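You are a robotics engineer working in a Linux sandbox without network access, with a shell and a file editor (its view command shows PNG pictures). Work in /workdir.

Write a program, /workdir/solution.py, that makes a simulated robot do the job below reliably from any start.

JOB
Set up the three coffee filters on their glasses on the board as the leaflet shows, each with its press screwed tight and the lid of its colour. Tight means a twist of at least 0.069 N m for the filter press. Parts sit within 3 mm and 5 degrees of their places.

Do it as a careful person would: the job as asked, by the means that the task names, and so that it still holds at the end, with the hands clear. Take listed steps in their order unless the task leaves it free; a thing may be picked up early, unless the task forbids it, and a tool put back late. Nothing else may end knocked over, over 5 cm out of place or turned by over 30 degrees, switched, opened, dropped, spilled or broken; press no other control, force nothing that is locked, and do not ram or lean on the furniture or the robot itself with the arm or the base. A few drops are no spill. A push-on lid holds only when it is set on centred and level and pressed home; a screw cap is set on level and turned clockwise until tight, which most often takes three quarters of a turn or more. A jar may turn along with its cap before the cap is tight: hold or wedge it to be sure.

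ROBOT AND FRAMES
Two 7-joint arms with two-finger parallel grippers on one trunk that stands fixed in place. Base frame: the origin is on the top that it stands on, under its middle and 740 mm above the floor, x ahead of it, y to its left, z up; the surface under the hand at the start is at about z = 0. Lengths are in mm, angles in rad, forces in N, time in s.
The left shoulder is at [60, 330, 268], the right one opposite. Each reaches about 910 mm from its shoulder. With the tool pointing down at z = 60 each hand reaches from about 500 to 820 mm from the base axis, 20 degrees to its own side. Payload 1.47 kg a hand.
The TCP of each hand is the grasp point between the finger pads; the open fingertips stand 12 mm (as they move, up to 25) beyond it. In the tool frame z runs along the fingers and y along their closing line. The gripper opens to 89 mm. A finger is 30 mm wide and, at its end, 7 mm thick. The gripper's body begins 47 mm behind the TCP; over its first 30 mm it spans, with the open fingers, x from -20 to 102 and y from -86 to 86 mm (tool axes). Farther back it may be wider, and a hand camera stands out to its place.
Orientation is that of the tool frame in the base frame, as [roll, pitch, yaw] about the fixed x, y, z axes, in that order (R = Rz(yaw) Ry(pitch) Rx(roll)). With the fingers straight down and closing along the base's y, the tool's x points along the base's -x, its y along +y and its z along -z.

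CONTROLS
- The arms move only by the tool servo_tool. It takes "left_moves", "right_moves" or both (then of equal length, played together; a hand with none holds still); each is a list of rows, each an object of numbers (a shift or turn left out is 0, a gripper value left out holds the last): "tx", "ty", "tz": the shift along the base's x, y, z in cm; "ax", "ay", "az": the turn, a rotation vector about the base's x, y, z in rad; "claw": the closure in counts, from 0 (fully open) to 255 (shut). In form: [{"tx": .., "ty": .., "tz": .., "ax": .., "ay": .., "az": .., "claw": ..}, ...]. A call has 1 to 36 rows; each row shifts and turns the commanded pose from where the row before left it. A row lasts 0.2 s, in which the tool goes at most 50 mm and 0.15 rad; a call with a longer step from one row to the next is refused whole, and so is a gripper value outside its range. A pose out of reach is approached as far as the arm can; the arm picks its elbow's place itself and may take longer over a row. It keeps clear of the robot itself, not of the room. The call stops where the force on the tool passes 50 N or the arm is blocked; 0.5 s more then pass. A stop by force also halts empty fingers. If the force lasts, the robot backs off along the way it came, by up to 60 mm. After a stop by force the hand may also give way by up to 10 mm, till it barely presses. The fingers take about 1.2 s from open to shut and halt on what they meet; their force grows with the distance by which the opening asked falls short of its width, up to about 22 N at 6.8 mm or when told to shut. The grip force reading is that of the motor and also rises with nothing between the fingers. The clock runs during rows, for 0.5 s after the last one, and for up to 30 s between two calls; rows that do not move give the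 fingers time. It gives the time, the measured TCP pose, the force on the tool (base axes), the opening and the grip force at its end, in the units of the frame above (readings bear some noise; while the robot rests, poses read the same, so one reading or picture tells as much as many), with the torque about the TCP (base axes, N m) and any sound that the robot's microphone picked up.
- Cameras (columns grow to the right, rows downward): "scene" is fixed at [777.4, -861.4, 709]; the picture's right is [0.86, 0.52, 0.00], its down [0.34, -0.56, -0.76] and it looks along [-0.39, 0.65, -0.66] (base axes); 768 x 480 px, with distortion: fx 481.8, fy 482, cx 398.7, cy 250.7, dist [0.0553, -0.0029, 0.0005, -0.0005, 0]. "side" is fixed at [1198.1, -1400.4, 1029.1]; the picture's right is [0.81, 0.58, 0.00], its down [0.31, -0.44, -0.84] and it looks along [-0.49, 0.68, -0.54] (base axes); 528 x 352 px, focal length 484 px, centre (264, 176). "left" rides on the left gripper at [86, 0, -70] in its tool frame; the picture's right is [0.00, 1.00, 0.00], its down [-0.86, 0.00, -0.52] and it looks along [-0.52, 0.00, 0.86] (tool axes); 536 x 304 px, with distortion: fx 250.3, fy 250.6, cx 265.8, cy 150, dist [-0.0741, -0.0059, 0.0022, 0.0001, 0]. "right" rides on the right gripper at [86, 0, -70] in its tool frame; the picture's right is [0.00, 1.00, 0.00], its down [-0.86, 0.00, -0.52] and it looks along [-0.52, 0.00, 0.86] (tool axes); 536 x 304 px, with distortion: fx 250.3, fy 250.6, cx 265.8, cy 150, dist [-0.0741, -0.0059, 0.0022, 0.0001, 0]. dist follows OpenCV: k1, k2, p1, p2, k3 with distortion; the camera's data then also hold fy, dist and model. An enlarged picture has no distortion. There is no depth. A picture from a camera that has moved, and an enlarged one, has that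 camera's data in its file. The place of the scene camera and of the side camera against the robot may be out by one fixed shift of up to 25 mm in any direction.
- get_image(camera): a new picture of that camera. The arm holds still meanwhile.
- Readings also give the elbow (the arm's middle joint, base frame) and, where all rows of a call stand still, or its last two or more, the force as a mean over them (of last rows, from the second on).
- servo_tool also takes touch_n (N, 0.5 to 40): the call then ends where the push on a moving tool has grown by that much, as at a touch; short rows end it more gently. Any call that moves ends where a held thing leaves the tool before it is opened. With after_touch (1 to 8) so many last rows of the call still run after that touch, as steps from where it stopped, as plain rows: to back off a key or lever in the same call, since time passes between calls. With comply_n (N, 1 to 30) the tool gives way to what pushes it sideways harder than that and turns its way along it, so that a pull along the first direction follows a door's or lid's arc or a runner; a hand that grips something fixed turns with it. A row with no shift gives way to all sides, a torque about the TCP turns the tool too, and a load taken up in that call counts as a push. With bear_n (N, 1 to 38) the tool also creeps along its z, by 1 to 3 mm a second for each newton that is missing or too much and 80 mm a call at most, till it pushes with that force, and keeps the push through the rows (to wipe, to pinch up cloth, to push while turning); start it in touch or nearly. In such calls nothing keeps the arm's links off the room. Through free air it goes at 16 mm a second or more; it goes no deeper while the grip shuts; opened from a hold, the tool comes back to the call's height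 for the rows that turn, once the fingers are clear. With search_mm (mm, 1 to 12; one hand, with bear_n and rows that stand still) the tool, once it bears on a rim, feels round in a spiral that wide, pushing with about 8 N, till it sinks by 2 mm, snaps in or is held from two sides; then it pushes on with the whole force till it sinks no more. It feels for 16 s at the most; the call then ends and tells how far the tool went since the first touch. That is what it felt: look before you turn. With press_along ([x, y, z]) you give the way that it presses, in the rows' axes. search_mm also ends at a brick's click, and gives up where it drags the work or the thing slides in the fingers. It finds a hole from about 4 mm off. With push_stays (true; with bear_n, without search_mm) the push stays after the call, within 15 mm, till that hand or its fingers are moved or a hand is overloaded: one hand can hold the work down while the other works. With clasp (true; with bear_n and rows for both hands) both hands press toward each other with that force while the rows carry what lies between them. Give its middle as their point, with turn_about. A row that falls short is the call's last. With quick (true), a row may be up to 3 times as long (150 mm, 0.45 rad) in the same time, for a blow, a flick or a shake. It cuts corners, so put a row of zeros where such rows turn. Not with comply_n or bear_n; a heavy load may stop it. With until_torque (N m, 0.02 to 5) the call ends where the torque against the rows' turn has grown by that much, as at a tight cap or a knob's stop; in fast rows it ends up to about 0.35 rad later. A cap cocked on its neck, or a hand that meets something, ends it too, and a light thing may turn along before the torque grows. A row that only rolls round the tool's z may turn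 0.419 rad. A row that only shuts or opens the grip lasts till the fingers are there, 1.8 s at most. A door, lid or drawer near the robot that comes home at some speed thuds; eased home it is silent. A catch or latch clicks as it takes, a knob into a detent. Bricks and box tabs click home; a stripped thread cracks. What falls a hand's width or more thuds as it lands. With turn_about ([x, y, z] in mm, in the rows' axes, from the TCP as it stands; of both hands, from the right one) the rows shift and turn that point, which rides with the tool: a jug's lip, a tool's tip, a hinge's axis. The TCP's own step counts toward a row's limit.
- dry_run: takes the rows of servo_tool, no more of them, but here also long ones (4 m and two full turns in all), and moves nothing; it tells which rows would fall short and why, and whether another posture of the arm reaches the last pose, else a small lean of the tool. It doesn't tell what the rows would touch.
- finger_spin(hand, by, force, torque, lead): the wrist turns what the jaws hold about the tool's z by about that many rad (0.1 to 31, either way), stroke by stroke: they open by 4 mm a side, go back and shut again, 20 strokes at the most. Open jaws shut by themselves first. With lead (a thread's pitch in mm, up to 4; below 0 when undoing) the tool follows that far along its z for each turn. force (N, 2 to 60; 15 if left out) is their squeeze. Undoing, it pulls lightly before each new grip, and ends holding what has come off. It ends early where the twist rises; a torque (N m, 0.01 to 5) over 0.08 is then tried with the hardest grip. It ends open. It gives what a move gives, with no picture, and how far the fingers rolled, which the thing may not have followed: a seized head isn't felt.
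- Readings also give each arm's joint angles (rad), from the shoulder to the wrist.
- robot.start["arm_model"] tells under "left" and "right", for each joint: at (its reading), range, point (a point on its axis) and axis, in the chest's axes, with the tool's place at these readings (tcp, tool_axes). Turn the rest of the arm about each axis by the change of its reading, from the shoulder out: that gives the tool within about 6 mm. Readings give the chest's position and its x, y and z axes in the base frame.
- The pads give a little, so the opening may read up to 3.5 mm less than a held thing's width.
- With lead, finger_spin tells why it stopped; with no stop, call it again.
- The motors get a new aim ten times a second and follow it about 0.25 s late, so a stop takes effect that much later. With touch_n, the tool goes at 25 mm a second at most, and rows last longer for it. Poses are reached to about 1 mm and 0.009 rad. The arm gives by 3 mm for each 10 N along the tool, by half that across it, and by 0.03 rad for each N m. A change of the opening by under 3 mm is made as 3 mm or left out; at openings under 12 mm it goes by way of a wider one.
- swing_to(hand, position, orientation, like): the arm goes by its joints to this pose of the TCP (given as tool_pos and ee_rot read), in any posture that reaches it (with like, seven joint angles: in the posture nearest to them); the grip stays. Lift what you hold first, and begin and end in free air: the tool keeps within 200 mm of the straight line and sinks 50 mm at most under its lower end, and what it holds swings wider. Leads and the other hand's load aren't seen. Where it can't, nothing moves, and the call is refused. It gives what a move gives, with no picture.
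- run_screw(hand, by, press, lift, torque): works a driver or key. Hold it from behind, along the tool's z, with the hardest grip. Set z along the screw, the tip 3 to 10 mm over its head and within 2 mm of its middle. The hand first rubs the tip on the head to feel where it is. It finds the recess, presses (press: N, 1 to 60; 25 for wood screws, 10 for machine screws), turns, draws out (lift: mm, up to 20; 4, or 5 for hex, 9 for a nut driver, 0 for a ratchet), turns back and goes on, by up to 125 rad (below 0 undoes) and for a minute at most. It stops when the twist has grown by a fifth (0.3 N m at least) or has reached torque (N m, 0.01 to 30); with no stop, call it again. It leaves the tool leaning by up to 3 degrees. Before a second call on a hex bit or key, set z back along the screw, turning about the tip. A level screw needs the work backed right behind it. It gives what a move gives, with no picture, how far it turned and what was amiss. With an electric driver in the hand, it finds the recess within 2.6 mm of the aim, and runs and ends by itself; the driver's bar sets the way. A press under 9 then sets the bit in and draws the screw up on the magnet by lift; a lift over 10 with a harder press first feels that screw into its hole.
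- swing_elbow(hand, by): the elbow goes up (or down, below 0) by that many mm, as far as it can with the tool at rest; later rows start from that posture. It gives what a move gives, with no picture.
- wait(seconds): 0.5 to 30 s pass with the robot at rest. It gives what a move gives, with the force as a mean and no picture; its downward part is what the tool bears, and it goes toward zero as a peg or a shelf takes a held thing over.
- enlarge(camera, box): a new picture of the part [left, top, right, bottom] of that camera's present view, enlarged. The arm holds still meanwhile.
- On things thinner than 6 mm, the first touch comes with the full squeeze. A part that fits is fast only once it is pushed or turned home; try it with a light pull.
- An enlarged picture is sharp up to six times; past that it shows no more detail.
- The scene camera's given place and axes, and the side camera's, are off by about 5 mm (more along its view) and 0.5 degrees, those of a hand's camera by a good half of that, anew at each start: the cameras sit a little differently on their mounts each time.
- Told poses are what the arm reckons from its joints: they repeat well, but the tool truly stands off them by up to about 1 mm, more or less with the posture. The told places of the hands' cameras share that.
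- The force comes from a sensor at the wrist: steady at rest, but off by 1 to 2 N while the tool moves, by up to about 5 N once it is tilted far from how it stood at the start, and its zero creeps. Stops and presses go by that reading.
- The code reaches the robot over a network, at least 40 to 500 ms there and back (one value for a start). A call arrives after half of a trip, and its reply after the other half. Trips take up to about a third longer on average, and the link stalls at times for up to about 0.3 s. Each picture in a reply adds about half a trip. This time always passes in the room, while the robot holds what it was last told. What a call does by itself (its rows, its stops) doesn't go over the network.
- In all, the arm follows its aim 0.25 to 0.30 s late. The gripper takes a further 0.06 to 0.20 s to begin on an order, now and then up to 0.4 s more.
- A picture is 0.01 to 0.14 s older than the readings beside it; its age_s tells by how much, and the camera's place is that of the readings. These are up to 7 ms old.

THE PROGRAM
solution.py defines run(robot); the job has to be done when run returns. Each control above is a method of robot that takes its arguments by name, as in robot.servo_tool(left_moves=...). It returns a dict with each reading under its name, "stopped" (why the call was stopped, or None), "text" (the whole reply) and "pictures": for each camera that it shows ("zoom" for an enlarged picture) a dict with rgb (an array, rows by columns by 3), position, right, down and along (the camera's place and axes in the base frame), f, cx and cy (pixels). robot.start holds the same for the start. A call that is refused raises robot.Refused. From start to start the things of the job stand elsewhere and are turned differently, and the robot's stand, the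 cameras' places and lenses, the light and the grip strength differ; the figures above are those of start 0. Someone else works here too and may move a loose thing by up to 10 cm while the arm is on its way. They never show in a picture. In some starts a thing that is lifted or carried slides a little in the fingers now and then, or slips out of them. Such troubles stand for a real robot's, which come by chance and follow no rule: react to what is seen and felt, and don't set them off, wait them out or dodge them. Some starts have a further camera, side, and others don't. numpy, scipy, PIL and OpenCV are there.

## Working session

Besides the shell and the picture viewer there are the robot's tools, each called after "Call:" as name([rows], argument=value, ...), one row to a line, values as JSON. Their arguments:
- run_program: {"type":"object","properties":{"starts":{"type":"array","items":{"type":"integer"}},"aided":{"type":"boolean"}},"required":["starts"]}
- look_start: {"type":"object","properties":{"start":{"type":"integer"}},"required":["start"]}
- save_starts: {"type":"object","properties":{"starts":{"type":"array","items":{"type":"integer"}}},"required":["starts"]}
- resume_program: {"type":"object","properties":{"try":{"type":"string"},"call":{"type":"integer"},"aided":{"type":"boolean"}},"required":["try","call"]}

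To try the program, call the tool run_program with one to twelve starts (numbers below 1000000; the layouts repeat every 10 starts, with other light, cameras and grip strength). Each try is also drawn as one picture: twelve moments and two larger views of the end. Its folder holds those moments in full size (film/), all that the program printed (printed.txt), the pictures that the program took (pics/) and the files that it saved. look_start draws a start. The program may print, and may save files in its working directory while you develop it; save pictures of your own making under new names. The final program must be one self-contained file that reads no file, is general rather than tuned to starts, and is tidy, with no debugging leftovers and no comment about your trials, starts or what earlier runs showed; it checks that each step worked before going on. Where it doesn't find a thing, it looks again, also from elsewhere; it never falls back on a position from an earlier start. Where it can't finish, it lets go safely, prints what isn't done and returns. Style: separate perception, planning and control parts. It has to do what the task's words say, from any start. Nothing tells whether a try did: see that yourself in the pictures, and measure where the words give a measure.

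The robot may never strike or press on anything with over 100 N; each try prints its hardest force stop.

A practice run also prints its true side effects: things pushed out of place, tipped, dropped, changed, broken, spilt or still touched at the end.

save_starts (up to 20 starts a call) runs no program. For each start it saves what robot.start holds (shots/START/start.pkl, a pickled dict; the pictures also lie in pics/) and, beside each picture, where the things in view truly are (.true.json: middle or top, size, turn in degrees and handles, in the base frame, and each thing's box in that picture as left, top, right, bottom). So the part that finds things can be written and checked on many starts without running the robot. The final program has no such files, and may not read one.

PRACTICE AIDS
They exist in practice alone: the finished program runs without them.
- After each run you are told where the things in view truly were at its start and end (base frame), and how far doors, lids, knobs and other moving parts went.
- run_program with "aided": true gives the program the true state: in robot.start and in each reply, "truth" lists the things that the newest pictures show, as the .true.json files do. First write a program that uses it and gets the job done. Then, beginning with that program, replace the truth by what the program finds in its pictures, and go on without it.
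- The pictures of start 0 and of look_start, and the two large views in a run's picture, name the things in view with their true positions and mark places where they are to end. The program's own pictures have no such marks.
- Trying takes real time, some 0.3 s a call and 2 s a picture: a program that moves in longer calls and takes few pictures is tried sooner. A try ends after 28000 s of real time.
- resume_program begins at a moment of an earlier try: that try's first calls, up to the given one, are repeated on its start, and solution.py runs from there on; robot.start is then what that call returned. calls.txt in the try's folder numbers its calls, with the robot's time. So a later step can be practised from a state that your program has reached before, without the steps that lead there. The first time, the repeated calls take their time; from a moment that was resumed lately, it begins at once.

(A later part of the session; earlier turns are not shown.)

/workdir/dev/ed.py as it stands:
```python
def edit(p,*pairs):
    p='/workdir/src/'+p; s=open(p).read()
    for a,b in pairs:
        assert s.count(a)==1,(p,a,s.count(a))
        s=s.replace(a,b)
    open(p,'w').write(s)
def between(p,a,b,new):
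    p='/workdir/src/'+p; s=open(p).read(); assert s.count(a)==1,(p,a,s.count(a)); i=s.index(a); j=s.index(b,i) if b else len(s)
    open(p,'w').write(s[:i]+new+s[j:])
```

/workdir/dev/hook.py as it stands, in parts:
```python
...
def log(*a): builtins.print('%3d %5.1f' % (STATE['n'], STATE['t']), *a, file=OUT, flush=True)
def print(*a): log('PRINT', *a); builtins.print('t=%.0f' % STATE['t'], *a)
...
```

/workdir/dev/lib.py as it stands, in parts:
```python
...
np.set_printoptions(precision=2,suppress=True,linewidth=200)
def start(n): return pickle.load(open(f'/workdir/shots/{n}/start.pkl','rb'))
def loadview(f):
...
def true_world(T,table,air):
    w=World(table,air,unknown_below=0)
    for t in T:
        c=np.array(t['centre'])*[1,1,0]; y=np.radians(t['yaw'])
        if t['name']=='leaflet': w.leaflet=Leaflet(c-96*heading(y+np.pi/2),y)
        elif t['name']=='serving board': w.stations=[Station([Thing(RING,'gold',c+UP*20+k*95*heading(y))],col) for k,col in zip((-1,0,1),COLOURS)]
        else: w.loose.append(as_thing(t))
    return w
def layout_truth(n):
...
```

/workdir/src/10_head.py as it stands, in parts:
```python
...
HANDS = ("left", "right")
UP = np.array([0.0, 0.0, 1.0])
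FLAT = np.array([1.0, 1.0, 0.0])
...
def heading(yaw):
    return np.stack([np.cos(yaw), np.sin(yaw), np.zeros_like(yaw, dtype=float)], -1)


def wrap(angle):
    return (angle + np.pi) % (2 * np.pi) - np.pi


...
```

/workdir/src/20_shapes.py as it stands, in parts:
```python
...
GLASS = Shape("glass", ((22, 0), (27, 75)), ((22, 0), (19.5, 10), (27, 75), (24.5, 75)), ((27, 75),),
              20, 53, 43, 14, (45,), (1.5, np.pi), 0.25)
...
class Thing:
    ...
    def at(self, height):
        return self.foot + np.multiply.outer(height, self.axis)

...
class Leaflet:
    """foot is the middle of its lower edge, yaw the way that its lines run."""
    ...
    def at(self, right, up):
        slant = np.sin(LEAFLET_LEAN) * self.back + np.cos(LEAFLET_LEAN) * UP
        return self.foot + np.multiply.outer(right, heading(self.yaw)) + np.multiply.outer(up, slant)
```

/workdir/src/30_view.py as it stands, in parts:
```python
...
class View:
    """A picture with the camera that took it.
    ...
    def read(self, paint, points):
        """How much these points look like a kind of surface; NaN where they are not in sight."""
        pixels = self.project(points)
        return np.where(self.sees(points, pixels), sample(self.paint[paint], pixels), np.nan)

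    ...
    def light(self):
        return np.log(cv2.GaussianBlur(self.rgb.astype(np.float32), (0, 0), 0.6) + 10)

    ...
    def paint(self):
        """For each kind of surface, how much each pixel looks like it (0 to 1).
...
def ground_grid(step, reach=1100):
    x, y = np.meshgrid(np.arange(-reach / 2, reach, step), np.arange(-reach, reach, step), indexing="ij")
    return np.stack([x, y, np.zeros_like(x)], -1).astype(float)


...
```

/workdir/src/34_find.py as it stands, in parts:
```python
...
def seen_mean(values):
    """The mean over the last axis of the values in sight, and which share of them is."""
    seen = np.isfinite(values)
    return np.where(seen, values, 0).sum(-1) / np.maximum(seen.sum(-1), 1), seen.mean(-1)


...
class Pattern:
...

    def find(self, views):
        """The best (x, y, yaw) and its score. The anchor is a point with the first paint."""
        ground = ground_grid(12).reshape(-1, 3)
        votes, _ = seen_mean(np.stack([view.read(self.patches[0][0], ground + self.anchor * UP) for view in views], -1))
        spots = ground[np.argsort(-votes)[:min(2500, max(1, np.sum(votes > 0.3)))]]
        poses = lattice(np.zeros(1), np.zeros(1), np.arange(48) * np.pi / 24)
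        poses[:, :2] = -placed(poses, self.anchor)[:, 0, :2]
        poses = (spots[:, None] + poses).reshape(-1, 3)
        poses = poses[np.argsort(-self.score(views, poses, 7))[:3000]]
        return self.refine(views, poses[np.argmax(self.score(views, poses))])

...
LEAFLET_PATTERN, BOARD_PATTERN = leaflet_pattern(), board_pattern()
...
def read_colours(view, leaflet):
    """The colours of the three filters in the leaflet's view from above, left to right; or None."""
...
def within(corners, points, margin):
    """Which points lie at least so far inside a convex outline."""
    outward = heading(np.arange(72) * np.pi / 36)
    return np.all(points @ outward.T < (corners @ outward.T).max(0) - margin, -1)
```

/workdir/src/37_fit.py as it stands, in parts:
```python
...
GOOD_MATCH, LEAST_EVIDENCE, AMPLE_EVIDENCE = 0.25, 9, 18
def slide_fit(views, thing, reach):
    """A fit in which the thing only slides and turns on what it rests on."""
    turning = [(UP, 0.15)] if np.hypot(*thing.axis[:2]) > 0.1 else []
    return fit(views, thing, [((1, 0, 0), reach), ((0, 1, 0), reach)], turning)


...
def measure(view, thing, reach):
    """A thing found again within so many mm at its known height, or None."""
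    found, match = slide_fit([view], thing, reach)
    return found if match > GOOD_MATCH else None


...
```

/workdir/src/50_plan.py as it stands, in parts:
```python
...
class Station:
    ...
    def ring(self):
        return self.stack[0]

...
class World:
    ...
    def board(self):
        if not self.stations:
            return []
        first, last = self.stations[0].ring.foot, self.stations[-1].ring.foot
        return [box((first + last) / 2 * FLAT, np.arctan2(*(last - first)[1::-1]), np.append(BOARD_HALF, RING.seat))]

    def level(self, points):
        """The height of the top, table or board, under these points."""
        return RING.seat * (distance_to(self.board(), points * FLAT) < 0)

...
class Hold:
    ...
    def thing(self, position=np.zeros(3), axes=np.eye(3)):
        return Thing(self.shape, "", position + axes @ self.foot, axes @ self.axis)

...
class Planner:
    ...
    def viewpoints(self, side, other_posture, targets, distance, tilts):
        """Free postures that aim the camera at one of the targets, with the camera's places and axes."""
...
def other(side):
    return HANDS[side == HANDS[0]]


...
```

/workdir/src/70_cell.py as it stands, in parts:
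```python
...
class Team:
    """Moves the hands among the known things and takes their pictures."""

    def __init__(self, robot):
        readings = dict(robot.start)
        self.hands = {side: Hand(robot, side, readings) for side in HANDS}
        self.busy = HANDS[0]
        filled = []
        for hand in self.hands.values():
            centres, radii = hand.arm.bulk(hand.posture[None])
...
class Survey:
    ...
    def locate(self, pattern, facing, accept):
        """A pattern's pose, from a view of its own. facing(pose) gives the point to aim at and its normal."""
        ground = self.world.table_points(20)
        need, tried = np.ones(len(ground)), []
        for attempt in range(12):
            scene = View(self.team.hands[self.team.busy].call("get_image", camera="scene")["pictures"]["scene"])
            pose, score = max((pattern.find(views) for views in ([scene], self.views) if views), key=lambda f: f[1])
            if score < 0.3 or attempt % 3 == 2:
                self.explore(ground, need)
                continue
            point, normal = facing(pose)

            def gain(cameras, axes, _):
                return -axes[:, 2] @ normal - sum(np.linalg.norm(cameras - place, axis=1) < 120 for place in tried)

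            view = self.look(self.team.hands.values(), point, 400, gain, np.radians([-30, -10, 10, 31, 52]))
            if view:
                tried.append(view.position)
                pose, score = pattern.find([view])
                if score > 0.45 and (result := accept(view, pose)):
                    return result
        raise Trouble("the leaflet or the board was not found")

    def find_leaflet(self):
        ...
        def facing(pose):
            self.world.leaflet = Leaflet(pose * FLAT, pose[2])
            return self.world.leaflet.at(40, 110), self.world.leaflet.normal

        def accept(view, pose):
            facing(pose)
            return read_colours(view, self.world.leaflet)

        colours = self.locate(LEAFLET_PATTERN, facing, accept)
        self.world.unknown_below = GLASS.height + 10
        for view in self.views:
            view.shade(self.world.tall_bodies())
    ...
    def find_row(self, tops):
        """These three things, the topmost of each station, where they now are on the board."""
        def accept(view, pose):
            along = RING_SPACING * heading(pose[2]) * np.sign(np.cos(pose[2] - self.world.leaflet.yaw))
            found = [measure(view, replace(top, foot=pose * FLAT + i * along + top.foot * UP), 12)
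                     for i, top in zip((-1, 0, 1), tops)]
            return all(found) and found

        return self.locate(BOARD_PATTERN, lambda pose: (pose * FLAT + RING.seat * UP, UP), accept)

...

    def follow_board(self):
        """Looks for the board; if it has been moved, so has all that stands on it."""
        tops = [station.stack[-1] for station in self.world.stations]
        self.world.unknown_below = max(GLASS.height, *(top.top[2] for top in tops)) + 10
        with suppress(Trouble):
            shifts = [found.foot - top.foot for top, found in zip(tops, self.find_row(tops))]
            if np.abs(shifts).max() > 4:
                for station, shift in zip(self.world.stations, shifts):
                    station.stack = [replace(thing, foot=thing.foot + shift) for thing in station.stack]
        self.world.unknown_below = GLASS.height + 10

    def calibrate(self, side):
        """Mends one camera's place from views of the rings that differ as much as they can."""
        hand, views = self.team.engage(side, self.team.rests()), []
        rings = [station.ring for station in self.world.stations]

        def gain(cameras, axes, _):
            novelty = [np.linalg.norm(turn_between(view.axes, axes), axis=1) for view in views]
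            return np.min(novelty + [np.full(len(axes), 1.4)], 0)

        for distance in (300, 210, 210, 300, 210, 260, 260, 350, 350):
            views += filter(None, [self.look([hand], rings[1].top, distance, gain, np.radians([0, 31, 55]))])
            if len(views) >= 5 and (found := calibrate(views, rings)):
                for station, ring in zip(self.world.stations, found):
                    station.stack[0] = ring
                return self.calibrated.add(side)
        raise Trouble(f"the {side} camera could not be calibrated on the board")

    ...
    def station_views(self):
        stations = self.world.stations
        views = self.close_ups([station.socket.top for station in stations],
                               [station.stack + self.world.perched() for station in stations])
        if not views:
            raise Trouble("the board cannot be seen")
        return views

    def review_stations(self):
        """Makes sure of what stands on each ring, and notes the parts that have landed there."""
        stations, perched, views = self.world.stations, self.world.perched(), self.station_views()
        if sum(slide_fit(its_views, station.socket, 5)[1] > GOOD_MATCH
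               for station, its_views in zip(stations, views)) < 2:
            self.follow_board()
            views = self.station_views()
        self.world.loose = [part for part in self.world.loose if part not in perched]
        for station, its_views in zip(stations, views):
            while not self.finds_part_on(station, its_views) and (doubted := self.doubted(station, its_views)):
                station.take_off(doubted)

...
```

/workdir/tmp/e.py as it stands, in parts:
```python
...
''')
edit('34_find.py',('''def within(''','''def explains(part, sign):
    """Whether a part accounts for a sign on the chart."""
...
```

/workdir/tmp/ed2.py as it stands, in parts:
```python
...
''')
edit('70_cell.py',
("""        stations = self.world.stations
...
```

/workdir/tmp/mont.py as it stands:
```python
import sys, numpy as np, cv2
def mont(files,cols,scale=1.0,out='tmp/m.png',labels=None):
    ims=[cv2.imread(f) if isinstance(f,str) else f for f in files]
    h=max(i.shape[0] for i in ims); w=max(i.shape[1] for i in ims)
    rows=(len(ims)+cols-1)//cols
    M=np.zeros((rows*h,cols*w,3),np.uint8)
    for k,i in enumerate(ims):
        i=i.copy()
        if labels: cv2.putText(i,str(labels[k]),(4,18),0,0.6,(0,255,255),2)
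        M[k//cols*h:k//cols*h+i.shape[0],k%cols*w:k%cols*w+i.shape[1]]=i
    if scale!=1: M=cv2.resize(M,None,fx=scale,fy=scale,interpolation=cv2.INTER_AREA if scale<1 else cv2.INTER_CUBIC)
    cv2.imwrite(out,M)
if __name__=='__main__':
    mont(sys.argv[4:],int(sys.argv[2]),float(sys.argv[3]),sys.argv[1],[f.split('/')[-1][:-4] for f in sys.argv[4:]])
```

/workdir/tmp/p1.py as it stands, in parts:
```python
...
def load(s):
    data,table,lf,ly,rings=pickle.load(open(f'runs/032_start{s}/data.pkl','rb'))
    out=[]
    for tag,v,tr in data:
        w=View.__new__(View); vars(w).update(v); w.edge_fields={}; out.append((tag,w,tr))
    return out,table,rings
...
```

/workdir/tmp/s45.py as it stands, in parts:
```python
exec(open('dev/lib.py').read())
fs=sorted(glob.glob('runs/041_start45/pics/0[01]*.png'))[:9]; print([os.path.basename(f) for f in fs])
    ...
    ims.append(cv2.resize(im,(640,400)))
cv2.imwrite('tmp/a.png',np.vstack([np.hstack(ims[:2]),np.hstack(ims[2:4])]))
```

```bash
cd /workdir && python3 - <<'EOF'
exec(open('dev/ed.py').read())
edit('34_find.py',('''    def find(self, views):
        """The best (x, y, yaw) and its score. The anchor is a point with the first paint."""
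        ground = ground_grid(12).reshape(-1, 3)
        votes, _ = seen_mean(np.stack([view.read(self.patches[0][0], ground + self.anchor * UP) for view in views], -1))
''','''    def find(self, views, table):
        """The best (x, y, yaw) on the table and its score. The anchor is a point with the first paint."""
        ground = ground_grid(12).reshape(-1, 3)
        ground = ground[within(table, ground, -30)]
        votes, _ = seen_mean(np.stack([view.read(self.patches[0][0], ground + self.anchor * UP) for view in views], -1))
'''))
edit('70_cell.py',('''            pose, score = max((pattern.find(views) for views in ([scene], self.views) if views), key=lambda f: f[1])
''','''            finds = [pattern.find(views, self.world.table) for views in ([scene], self.views) if views]
            pose, score = max(finds, key=lambda find: find[1])
'''),('pose, score = pattern.find([view])','pose, score = pattern.find([view], self.world.table)'),
('''            self.world.leaflet = Leaflet(pose * FLAT, pose[2])
            return self.world.leaflet.at(40, 110), self.world.leaflet.normal

        def accept(view, pose):
            facing(pose)
            return read_colours(view, self.world.leaflet)

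        colours = self.locate(LEAFLET_PATTERN, facing, accept)
''','''            leaflet = Leaflet(pose * FLAT, pose[2])
            return leaflet.at(40, 110), leaflet.normal

        def accept(view, pose):
            leaflet = Leaflet(pose * FLAT, pose[2])
            colours = read_colours(view, leaflet)
            return colours and (leaflet, colours)

        self.world.leaflet, colours = self.locate(LEAFLET_PATTERN, facing, accept)
'''),
('''        """These three things, the topmost of each station, where they now are on the board."""''','''        """These three things, the topmost of each station, where they now are; one may go unseen."""'''),
('''            found = [measure(view, replace(top, foot=pose * FLAT + i * along + top.foot * UP), 12)
                     for i, top in zip((-1, 0, 1), tops)]
            return all(found) and found
''','''            guesses = [replace(top, foot=pose * FLAT + i * along + top.foot * UP) for i, top in zip((-1, 0, 1), tops)]
            found = [measure(view, guess, 12) for guess in guesses]
            return found.count(None) < 2 and [thing or guess for thing, guess in zip(found, guesses)]
'''),
('''        if sum(slide_fit(its_views, station.socket, 5)[1] > GOOD_MATCH
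               for station, its_views in zip(stations, views)) < 2:
            self.follow_board()
            views = self.station_views()
''','''        matches = [slide_fit(its_views, station.socket, 3)[1] for station, its_views in zip(stations, views)]
        if min(matches) < GOOD_MATCH and self.follow_board():
            views = self.station_views()
'''))
between('70_cell.py','    def follow_board(self):','    def calibrate(self, side):','''    def follow_board(self):
        """Looks whether the board has been moved; if so, all that stands on it has gone along."""
        tops, shifts = [station.stack[-1] for station in self.world.stations], np.zeros((3, 3))
        self.world.unknown_below = max(GLASS.height, *(top.top[2] for top in tops)) + 10
        with suppress(Trouble):
            shifts = np.array([found.foot - top.foot for top, found in zip(tops, self.find_row(tops))])
        self.world.unknown_below = GLASS.height + 10
        moved = np.median(np.linalg.norm(shifts, axis=1)) > 4
        for station, shift in zip(self.world.stations, moved * shifts):
            station.stack = [replace(thing, foot=thing.foot + shift) for thing in station.stack]
        return moved

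''')
EOF
cat > tmp/first.py <<'EOF'
exec(open('dev/lib.py').read())
ns=sorted(int(os.path.basename(d)) for d in glob.glob('shots/*') if os.path.exists(d+'/start.pkl'))
ns=ns[int(sys.argv[1])::2]
for n in ns:
    st=start(n)
    class R: start=st
    team=Team(R); w=team.world; P=team.planner
    tw=true_world(layout_truth(n),w.table,w.open_air); L=tw.leaflet
    scene=View(st['pictures']['scene'])
    p,s=LEAFLET_PATTERN.find([scene],w.table); b,sb=BOARD_PATTERN.find([scene],w.table)
    behind=((w.table-L.foot)@L.back).max(); air=((w.open_air-L.foot)@L.back).max()
    def inside(pt):
        o=heading(np.arange(72)*np.pi/36); return ((w.table@o.T).max(0)-pt@o.T).min()
    parts=min(inside(t.foot) for t in tw.loose)
    nv=sum(len(P.viewpoints(h,team.hands[other(h)].posture,L.at(40,110)[None],400,np.radians([-30,-10,10,31,52]))[0]) for h in HANDS)
    print('%3d leaf err %4.0f %5.2f s %.2f | board err %4.0f s %.2f | behind %3.0f air %4.0f anchor in %4.0f parts in %4.0f views %d'%(n,np.linalg.norm((p*FLAT-L.foot)),wrap(p[2]-L.yaw),s,np.linalg.norm((b-tw.stations[1].ring.foot)*FLAT),sb,behind,air,inside(L.at(103,70)),parts,nv),flush=True)
EOF
(python3 tmp/first.py 0 > tmp/f0.txt & python3 tmp/first.py 1 > tmp/f1.txt; wait); cat tmp/f0.txt tmp/f1.txt | awk '{print $1%10, $0}' | sort -n -k1,1 -k2,2 | cut -d' ' -f2-
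```

```text
  0 leaf err   10 -0.01 s 0.77 | board err   10 s 0.61 | behind 422 air  180 anchor in  252 parts in  171 views 24
 10 leaf err    8 -0.03 s 0.73 | board err   14 s 0.67 | behind 380 air  183 anchor in  252 parts in  242 views 27
100 leaf err   33 -0.02 s 0.76 | board err   29 s 0.65 | behind 375 air  186 anchor in  252 parts in  210 views 23
110 leaf err   17 -0.01 s 0.77 | board err   17 s 0.72 | behind 403 air  182 anchor in  266 parts in  211 views 24
120 leaf err   21  0.00 s 0.77 | board err   22 s 0.66 | behind 424 air  181 anchor in  259 parts in  247 views 27
130 leaf err   21 -0.03 s 0.75 | board err   29 s 0.67 | behind 399 air  182 anchor in  252 parts in  256 views 30
140 leaf err   29 -0.02 s 0.77 | board err   26 s 0.61 | behind 378 air  180 anchor in  273 parts in  183 views 24
150 leaf err  746  2.92 s 0.45 | board err   16 s 0.75 | behind 402 air  186 anchor in  252 parts in  235 views 25
  1 leaf err   17  0.02 s 0.77 | board err   20 s 0.72 | behind 272 air  219 anchor in  228 parts in  256 views 61
 11 leaf err    7 -0.03 s 0.64 | board err    3 s 0.69 | behind 274 air  196 anchor in  228 parts in  226 views 67
101 leaf err   24  0.02 s 0.77 | board err   22 s 0.77 | behind 273 air  191 anchor in  211 parts in  251 views 49
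111 leaf err   20 -0.01 s 0.77 | board err   19 s 0.71 | behind 282 air  212 anchor in  238 parts in  213 views 64
121 leaf err   19  0.01 s 0.77 | board err   18 s 0.70 | behind 284 air  218 anchor in  238 parts in  236 views 72
131 leaf err   27 -0.00 s 0.76 | board err   25 s 0.74 | behind 273 air  193 anchor in  218 parts in  206 views 54
141 leaf err   28 -0.01 s 0.69 | board err   26 s 0.69 | behind 252 air  255 anchor in  218 parts in  206 views 65
151 leaf err   16 -0.05 s 0.45 | board err   21 s 0.63 | behind 273 air  228 anchor in  228 parts in  216 views 64
  2 leaf err   17 -0.04 s 0.64 | board err   12 s 0.72 | behind 390 air  105 anchor in  221 parts in  183 views 69
 12 leaf err   21 -0.04 s 0.40 | board err   13 s 0.74 | behind 394 air   89 anchor in  211 parts in  191 views 63
102 leaf err    7 -0.01 s 0.77 | board err   13 s 0.71 | behind 402 air  104 anchor in  211 parts in  255 views 64
112 leaf err   21  0.02 s 0.77 | board err   21 s 0.52 | behind 392 air   74 anchor in  211 parts in  245 views 64
122 leaf err   20  0.00 s 0.76 | board err   13 s 0.64 | behind 391 air  175 anchor in  211 parts in  165 views 67
132 leaf err   16  0.00 s 0.76 | board err   17 s 0.75 | behind 387 air  133 anchor in  201 parts in  258 views 61
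142 leaf err   15 -0.04 s 0.67 | board err    6 s 0.71 | behind 379 air  178 anchor in  211 parts in  200 views 70
152 leaf err   17  0.01 s 0.77 | board err   18 s 0.75 | behind 377 air   89 anchor in  221 parts in  180 views 63
  3 leaf err   18  0.01 s 0.77 | board err   17 s 0.73 | behind 221 air  181 anchor in  188 parts in  233 views 44
 13 leaf err    9  0.01 s 0.76 | board err   17 s 0.68 | behind 211 air  181 anchor in  178 parts in  233 views 37
 43 leaf err   11 -0.01 s 0.77 | board err   10 s 0.69 | behind 231 air  181 anchor in  180 parts in  152 views 26
103 leaf err   23  0.00 s 0.77 | board err   23 s 0.77 | behind 211 air  177 anchor in  178 parts in  233 views 41
113 leaf err   21 -0.01 s 0.77 | board err   22 s 0.74 | behind 201 air  185 anchor in  168 parts in  205 views 30
123 leaf err   28 -0.01 s 0.75 | board err   26 s 0.76 | behind 211 air  172 anchor in  178 parts in  233 views 29
133 leaf err    9 -0.01 s 0.77 | board err    9 s 0.77 | behind 201 air  252 anchor in  168 parts in  233 views 58
143 leaf err   18  0.01 s 0.75 | board err   19 s 0.75 | behind 191 air  172 anchor in  158 parts in  225 views 30
153 leaf err    7 -0.03 s 0.71 | board err    5 s 0.61 | behind 231 air  242 anchor in  170 parts in  217 views 49
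  4 leaf err    8 -0.02 s 0.77 | board err   12 s 0.68 | behind 326 air  200 anchor in  224 parts in  264 views 50
 14 leaf err   22 -0.02 s 0.76 | board err   20 s 0.69 | behind 312 air  149 anchor in  214 parts in  274 views 49
104 leaf err   25 -0.02 s 0.77 | board err   21 s 0.75 | behind 304 air  212 anchor in  194 parts in  225 views 44
114 leaf err   19 -0.03 s 0.72 | board err   21 s 0.75 | behind 315 air  203 anchor in  204 parts in  254 views 36
124 leaf err   17 -0.01 s 0.75 | board err   16 s 0.62 | behind 326 air  160 anchor in  214 parts in  264 views 46
134 leaf err   25 -0.05 s 0.61 | board err   27 s 0.76 | behind 300 air  173 anchor in  214 parts in  230 views 35
144 leaf err   16  0.00 s 0.71 | board err   17 s 0.69 | behind 337 air  225 anchor in  224 parts in  207 views 43
154 leaf err   20 -0.05 s 0.75 | board err   24 s 0.75 | behind 327 air  217 anchor in  201 parts in  236 views 44
  5 leaf err   21  0.02 s 0.77 | board err   18 s 0.69 | behind 280 air  233 anchor in  188 parts in  217 views 45
 15 leaf err   32 -0.01 s 0.72 | board err   32 s 0.61 | behind 293 air  250 anchor in  228 parts in  227 views 56
 45 leaf err   18  0.02 s 0.77 | board err   23 s 0.61 | behind 289 air  186 anchor in  235 parts in  232 views 51
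105 leaf err   20  0.02 s 0.73 | board err   23 s 0.70 | behind 292 air  188 anchor in  235 parts in  209 views 55
115 leaf err    9 -0.00 s 0.60 | board err   13 s 0.77 | behind 282 air  280 anchor in  225 parts in  217 views 58
125 leaf err   13 -0.00 s 0.71 | board err   13 s 0.74 | behind 303 air  271 anchor in  245 parts in  242 views 54
135 leaf err   26  0.00 s 0.74 | board err   25 s 0.76 | behind 290 air  244 anchor in  235 parts in  222 views 51
145 leaf err   10  0.02 s 0.77 | board err    2 s 0.61 | behind 282 air  248 anchor in  215 parts in  232 views 56
155 leaf err   10  0.01 s 0.76 | board err    9 s 0.74 | behind 293 air  258 anchor in  235 parts in  232 views 61
  6 leaf err   25  0.00 s 0.74 | board err   21 s 0.63 | behind 354 air  237 anchor in  322 parts in  239 views 43
 16 leaf err    7 -0.01 s 0.60 | board err   13 s 0.55 | behind 347 air  187 anchor in  315 parts in  253 views 38
106 leaf err   21  0.00 s 0.72 | board err   17 s 0.65 | behind 326 air  184 anchor in  293 parts in  225 views 36
126 leaf err   19  0.00 s 0.66 | board err   21 s 0.59 | behind 347 air  186 anchor in  315 parts in  232 views 24
136 leaf err    2  0.00 s 0.58 | board err    8 s 0.51 | behind 340 air  224 anchor in  307 parts in  253 views 19
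146 leaf err   31  0.01 s 0.52 | board err   34 s 0.65 | behind 354 air  243 anchor in  322 parts in  225 views 35
156 leaf err  789 -1.65 s 0.50 | board err  120 s 0.03 | behind 354 air  184 anchor in  322 parts in  225 views 31
  7 leaf err   22 -0.00 s 0.74 | board err   24 s 0.60 | behind 438 air  200 anchor in  325 parts in  218 views 38
 17 leaf err   21 -0.02 s 0.63 | board err   14 s 0.58 | behind 336 air  199 anchor in  304 parts in  211 views 28
107 leaf err   24 -0.01 s 0.77 | board err   23 s 0.66 | behind 384 air  203 anchor in  323 parts in  233 views 41
117 leaf err   12 -0.00 s 0.75 | board err    9 s 0.73 | behind 408 air  198 anchor in  310 parts in  226 views 30
127 leaf err    5 -0.03 s 0.63 | board err    8 s 0.61 | behind 387 air  200 anchor in  303 parts in  240 views 41
137 leaf err   17 -0.02 s 0.76 | board err   19 s 0.77 | behind 424 air  201 anchor in  296 parts in  211 views 33
147 leaf err   42 -0.03 s 0.77 | board err   26 s 0.58 | behind 435 air  204 anchor in  325 parts in  247 views 59
157 leaf err   11 -0.01 s 0.68 | board err   18 s 0.65 | behind 427 air  202 anchor in  303 parts in  218 views 33
  8 leaf err   27  0.01 s 0.76 | board err   28 s 0.77 | behind 282 air    3 anchor in  239 parts in  182 views 18
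 18 leaf err   16  0.00 s 0.69 | board err   16 s 0.64 | behind 317 air   80 anchor in  260 parts in  218 views 22
108 leaf err   17  0.01 s 0.77 | board err   18 s 0.62 | behind 311 air   83 anchor in  253 parts in  225 views 24
118 leaf err   26 -0.00 s 0.76 | board err   22 s 0.73 | behind 287 air  105 anchor in  239 parts in  232 views 24
128 leaf err    7  0.01 s 0.74 | board err   11 s 0.70 | behind 286 air    3 anchor in  253 parts in  142 views 21
138 leaf err   36 -0.02 s 0.61 | board err   35 s 0.67 | behind 287 air   48 anchor in  239 parts in   83 views 13
148 leaf err   14  0.00 s 0.76 | board err   12 s 0.67 | behind 286 air   61 anchor in  239 parts in  225 views 18
158 leaf err   17 -0.00 s 0.77 | board err   14 s 0.73 | behind 299 air   56 anchor in  239 parts in  225 views 18
  9 leaf err   20 -0.01 s 0.74 | board err   24 s 0.63 | behind 275 air   19 anchor in  202 parts in  251 views 81
 19 leaf err   12 -0.01 s 0.74 | board err  135 s 0.27 | behind 283 air  -22 anchor in  222 parts in  241 views 71
109 leaf err    5 -0.01 s 0.75 | board err   10 s 0.70 | behind 283 air   18 anchor in  212 parts in  231 views 68
119 leaf err   21  0.00 s 0.73 | board err   22 s 0.67 | behind 273 air  -53 anchor in  212 parts in  219 views 82
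129 leaf err   20 -0.01 s 0.54 | board err   14 s 0.33 | behind 280 air   61 anchor in  212 parts in  231 views 61
139 leaf err   28  0.00 s 0.54 | board err   28 s 0.74 | behind 283 air   16 anchor in  212 parts in  143 views 76
149 leaf err   25 -0.01 s 0.57 | board err   21 s 0.70 | behind 273 air  -54 anchor in  212 parts in  211 views 72
159 leaf err   28 -0.04 s 0.40 | board err  128 s 0.22 | behind 283 air   18 anchor in  222 parts in  221 views 80
```

```bash
cd /workdir && cat > tmp/odd.py <<'EOF'
exec(open('dev/lib.py').read())
rows=[]
for n in map(int,sys.argv[2:]):
    st=start(n); v=View(st['pictures'][sys.argv[1]]); p=v.paint
    m=np.zeros(v.rgb.shape,np.float32)
    for k,c in dict(table=(0,110,0),paper=(200,200,200),wood=(30,80,150),red=(0,0,255),gold=(0,220,255),blue=(255,60,0)).items(): m=m*(1-p[k][...,None])+p[k][...,None]*np.array(c)
    im=v.rgb[...,::-1].copy(); cv2.putText(im,str(n),(5,25),0,0.9,(0,255,255),2)
    rows.append(np.vstack([cv2.resize(im,(480,300)),cv2.resize(m.astype(np.uint8),(480,300))]))
cv2.imwrite('tmp/a.png',np.vstack([np.hstack(rows[i:i+3]) for i in range(0,len(rows),3)]))
EOF
python3 tmp/odd.py scene 150 156 159 151 12 129
```

```text
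(no output)
```

View /workdir/tmp/a.png

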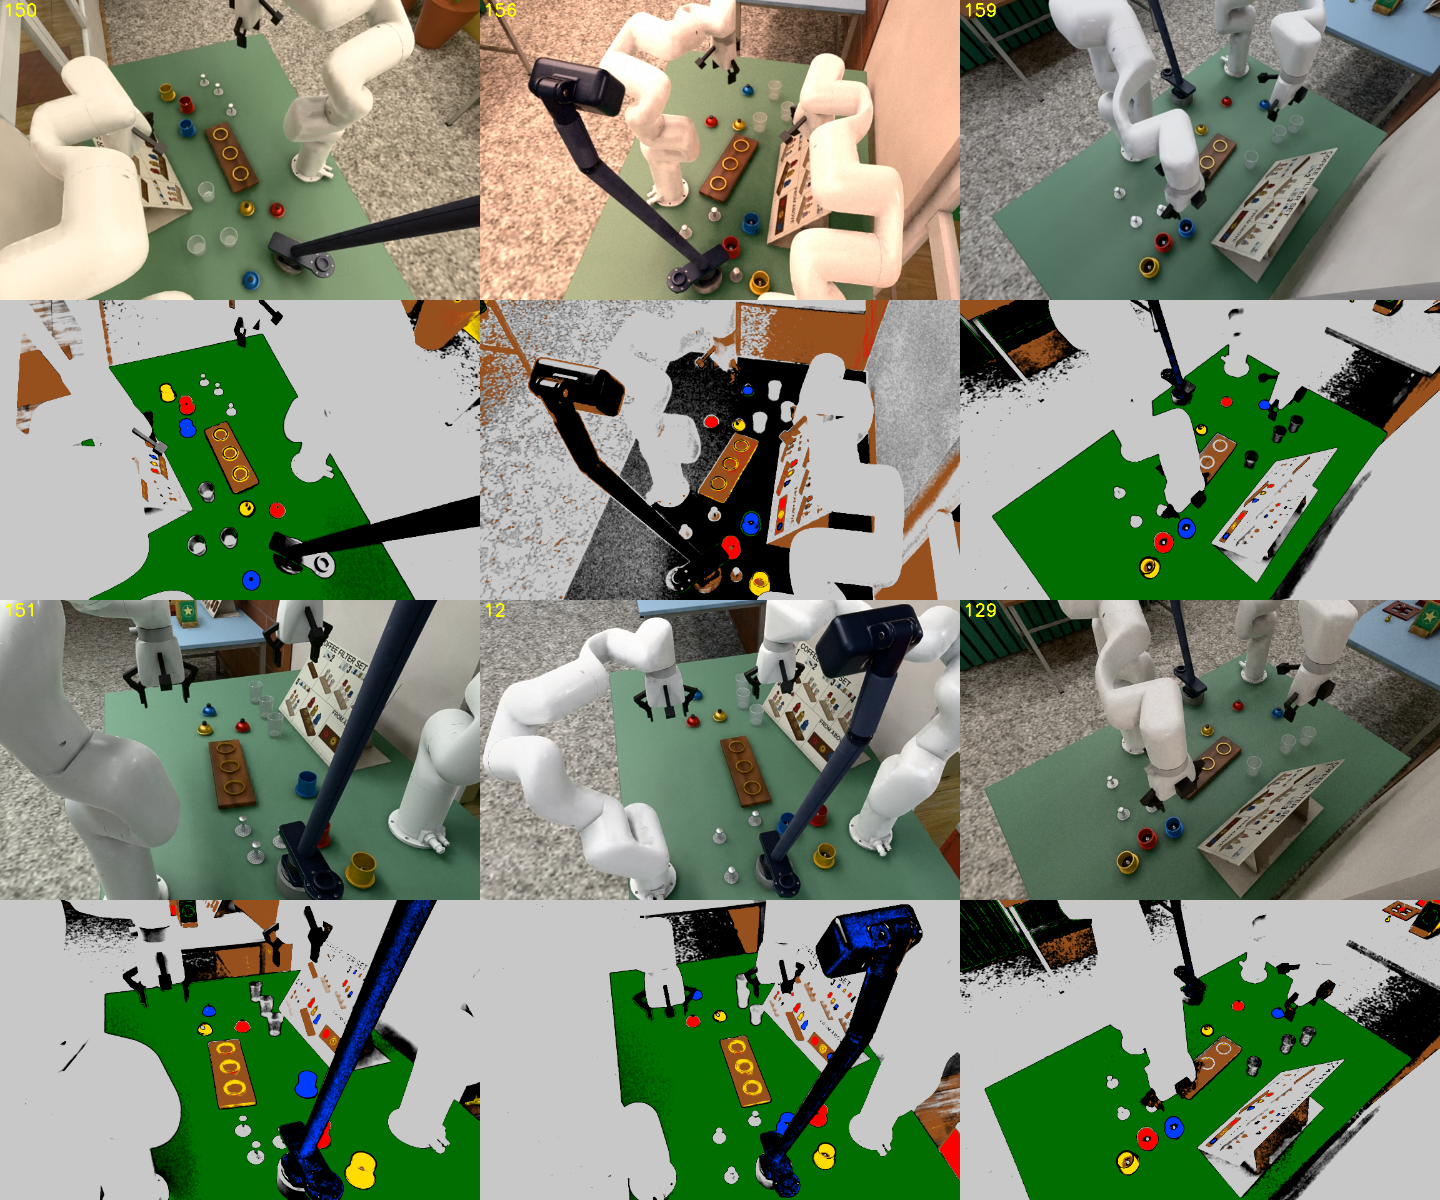

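```bash
cd /workdir && cat > tmp/cast.py <<'EOF'
exec(open('dev/lib.py').read())
import matplotlib; matplotlib.use('Agg'); import matplotlib.pyplot as plt
ns=sorted(int(os.path.basename(d)) for d in glob.glob('shots/*') if os.path.exists(d+'/start.pkl'))
rows=[]
for n in ns:
    st=start(n)
    for cam,p in st['pictures'].items():
        v=View(p); l=v.light[::3,::3]; level=l[...,1]; warm,cool=l[...,0]-level,l[...,2]-level
        g=(0.85*warm+0.53*cool<-0.14)&(warm<0.02)&(cool<0.06)&(level>3.8)&(cool>-0.7)&(warm>-0.8)
        old=(warm < -0.15) & (warm > -0.6) & (cool < -0.04) & (cool > -0.45) & (level > 4)
        rows.append((n,cam,g.mean(),old.mean(),np.median(warm[g]) if g.any() else 0,np.median(cool[g]) if g.any() else 0,np.median(level[g]) if g.any() else 0))
pickle.dump(rows,open('tmp/cast.pkl','wb'))
A=np.array([r[2:] for r in rows]); ok=A[:,0]>0.08
print(len(A),ok.sum()); print('warm',np.percentile(A[ok,2],[0,1,5,50,95,99,100])); print('cool',np.percentile(A[ok,3],[0,1,5,50,95,99,100])); print('level',np.percentile(A[ok,4],[0,1,5,50,95,99,100]))
print('sum',np.percentile(A[ok,2]+A[ok,3],[0,1,5,50,95,99,100]),'diff',np.percentile(A[ok,2]-A[ok,3],[0,1,5,50,95,99,100])); print(np.cov(A[ok,2:4].T)**1*100)
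for r in rows:
    if r[3]<0.75*r[2] or r[2]<0.08: print(r[0],r[1],np.array(r[2:]))
EOF
python3 tmp/cast.py
```

```text
Traceback (most recent call last):
  File "/workdir/tmp/cast.py", line 2, in <module>
    import matplotlib; matplotlib.use('Agg'); import matplotlib.pyplot as plt
    ^^^^^^^^^^^^^^^^^
ModuleNotFoundError: No module named 'matplotlib'
```

```bash
cd /workdir && sed -i '/matplotlib/d' tmp/cast.py && python3 tmp/cast.py
```

```text
324 324
warm [-0.46 -0.39 -0.35 -0.27 -0.2  -0.15 -0.06]
cool [-0.34 -0.3  -0.27 -0.2  -0.14 -0.1  -0.09]
level [4.47 4.63 4.72 4.93 5.16 5.23 5.3 ]
sum [-0.63 -0.58 -0.56 -0.47 -0.39 -0.36 -0.35] diff [-0.34 -0.24 -0.19 -0.07  0.05  0.12  0.24]
[[ 0.25 -0.08]
 [-0.08  0.18]]
45 scene [ 0.39  0.23 -0.16 -0.34  4.72]
45 left [ 0.57  0.22 -0.13 -0.29  4.92]
105 right [ 0.48  0.34 -0.16 -0.19  5.02]
105 left [ 0.58  0.39 -0.18 -0.23  4.97]
106 scene [ 0.48  0.35 -0.19 -0.24  5.14]
106 right [ 0.23  0.05 -0.13 -0.26  5.16]
115 right [ 0.41  0.19 -0.15 -0.24  5.03]
126 left [ 0.62  0.37 -0.17 -0.25  4.88]
140 side [ 0.32  0.22 -0.2  -0.28  4.88]
141 right [ 0.46  0.26 -0.15 -0.22  5.09]
156 scene [ 0.16  0.02 -0.06 -0.29  5.01]
```

```bash
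cd /workdir && cat > tmp/cast2.py <<'EOF'
exec(open('dev/lib.py').read())
for run in ('041_start45','040_start44'):
    R={}
    for f in sorted(glob.glob(f'runs/{run}/pics/*.png')):
        j=json.load(open(f[:-4]+'.json')); cam=os.path.basename(f)[4:-4]
        l=np.log(cv2.imread(f)[::2,::2,::-1].astype(np.float32)+10); level=l[...,1]; warm,cool=l[...,0]-level,l[...,2]-level
        g=(np.abs(warm+cool+0.55)<0.3)&(np.abs(warm-cool)<0.45)&(level>4)
        R.setdefault(cam,[]).append((g.mean(),*[np.median(c[g]) if g.any() else 0 for c in (warm,cool,level)]))
    for cam,r in R.items():
        r=np.array(r); ok=r[:,0]>0.04; print(run,cam,len(r),'few:',(~ok).sum(),'p5',np.percentile(r[ok,1:],5,0),'p50',np.percentile(r[ok,1:],50,0),'p95',np.percentile(r[ok,1:],95,0))
EOF
python3 tmp/cast2.py
```

```text
041_start45 left 15 few: 0 p5 [-0.16 -0.31  4.89] p50 [-0.13 -0.29  4.93] p95 [-0.12 -0.28  5.03]
041_start45 right 36 few: 0 p5 [-0.22 -0.29  4.7 ] p50 [-0.19 -0.26  4.89] p95 [-0.17 -0.24  5.  ]
041_start45 scene 9 few: 0 p5 [-0.16 -0.34  4.72] p50 [-0.16 -0.34  4.74] p95 [-0.16 -0.34  4.74]
041_start45 side 1 few: 0 p5 [-0.27 -0.3   4.77] p50 [-0.27 -0.3   4.77] p95 [-0.27 -0.3   4.77]
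041_start45 zoom 156 few: 0 p5 [-0.22 -0.31  4.79] p50 [-0.19 -0.27  4.95] p95 [-0.1  -0.23  5.11]
040_start44 left 41 few: 0 p5 [-0.22 -0.23  4.88] p50 [-0.2  -0.22  5.12] p95 [-0.18 -0.21  5.21]
040_start44 right 23 few: 0 p5 [-0.26 -0.21  5.02] p50 [-0.24 -0.19  5.15] p95 [-0.21 -0.18  5.28]
040_start44 scene 3 few: 0 p5 [-0.26 -0.19  4.95] p50 [-0.25 -0.19  4.98] p95 [-0.25 -0.19  4.99]
040_start44 side 1 few: 0 p5 [-0.26 -0.19  5.  ] p50 [-0.26 -0.19  5.  ] p95 [-0.26 -0.19  5.  ]
040_start44 zoom 159 few: 0 p5 [-0.26 -0.24  4.85] p50 [-0.2  -0.21  5.06] p95 [-0.15 -0.17  5.24]
```

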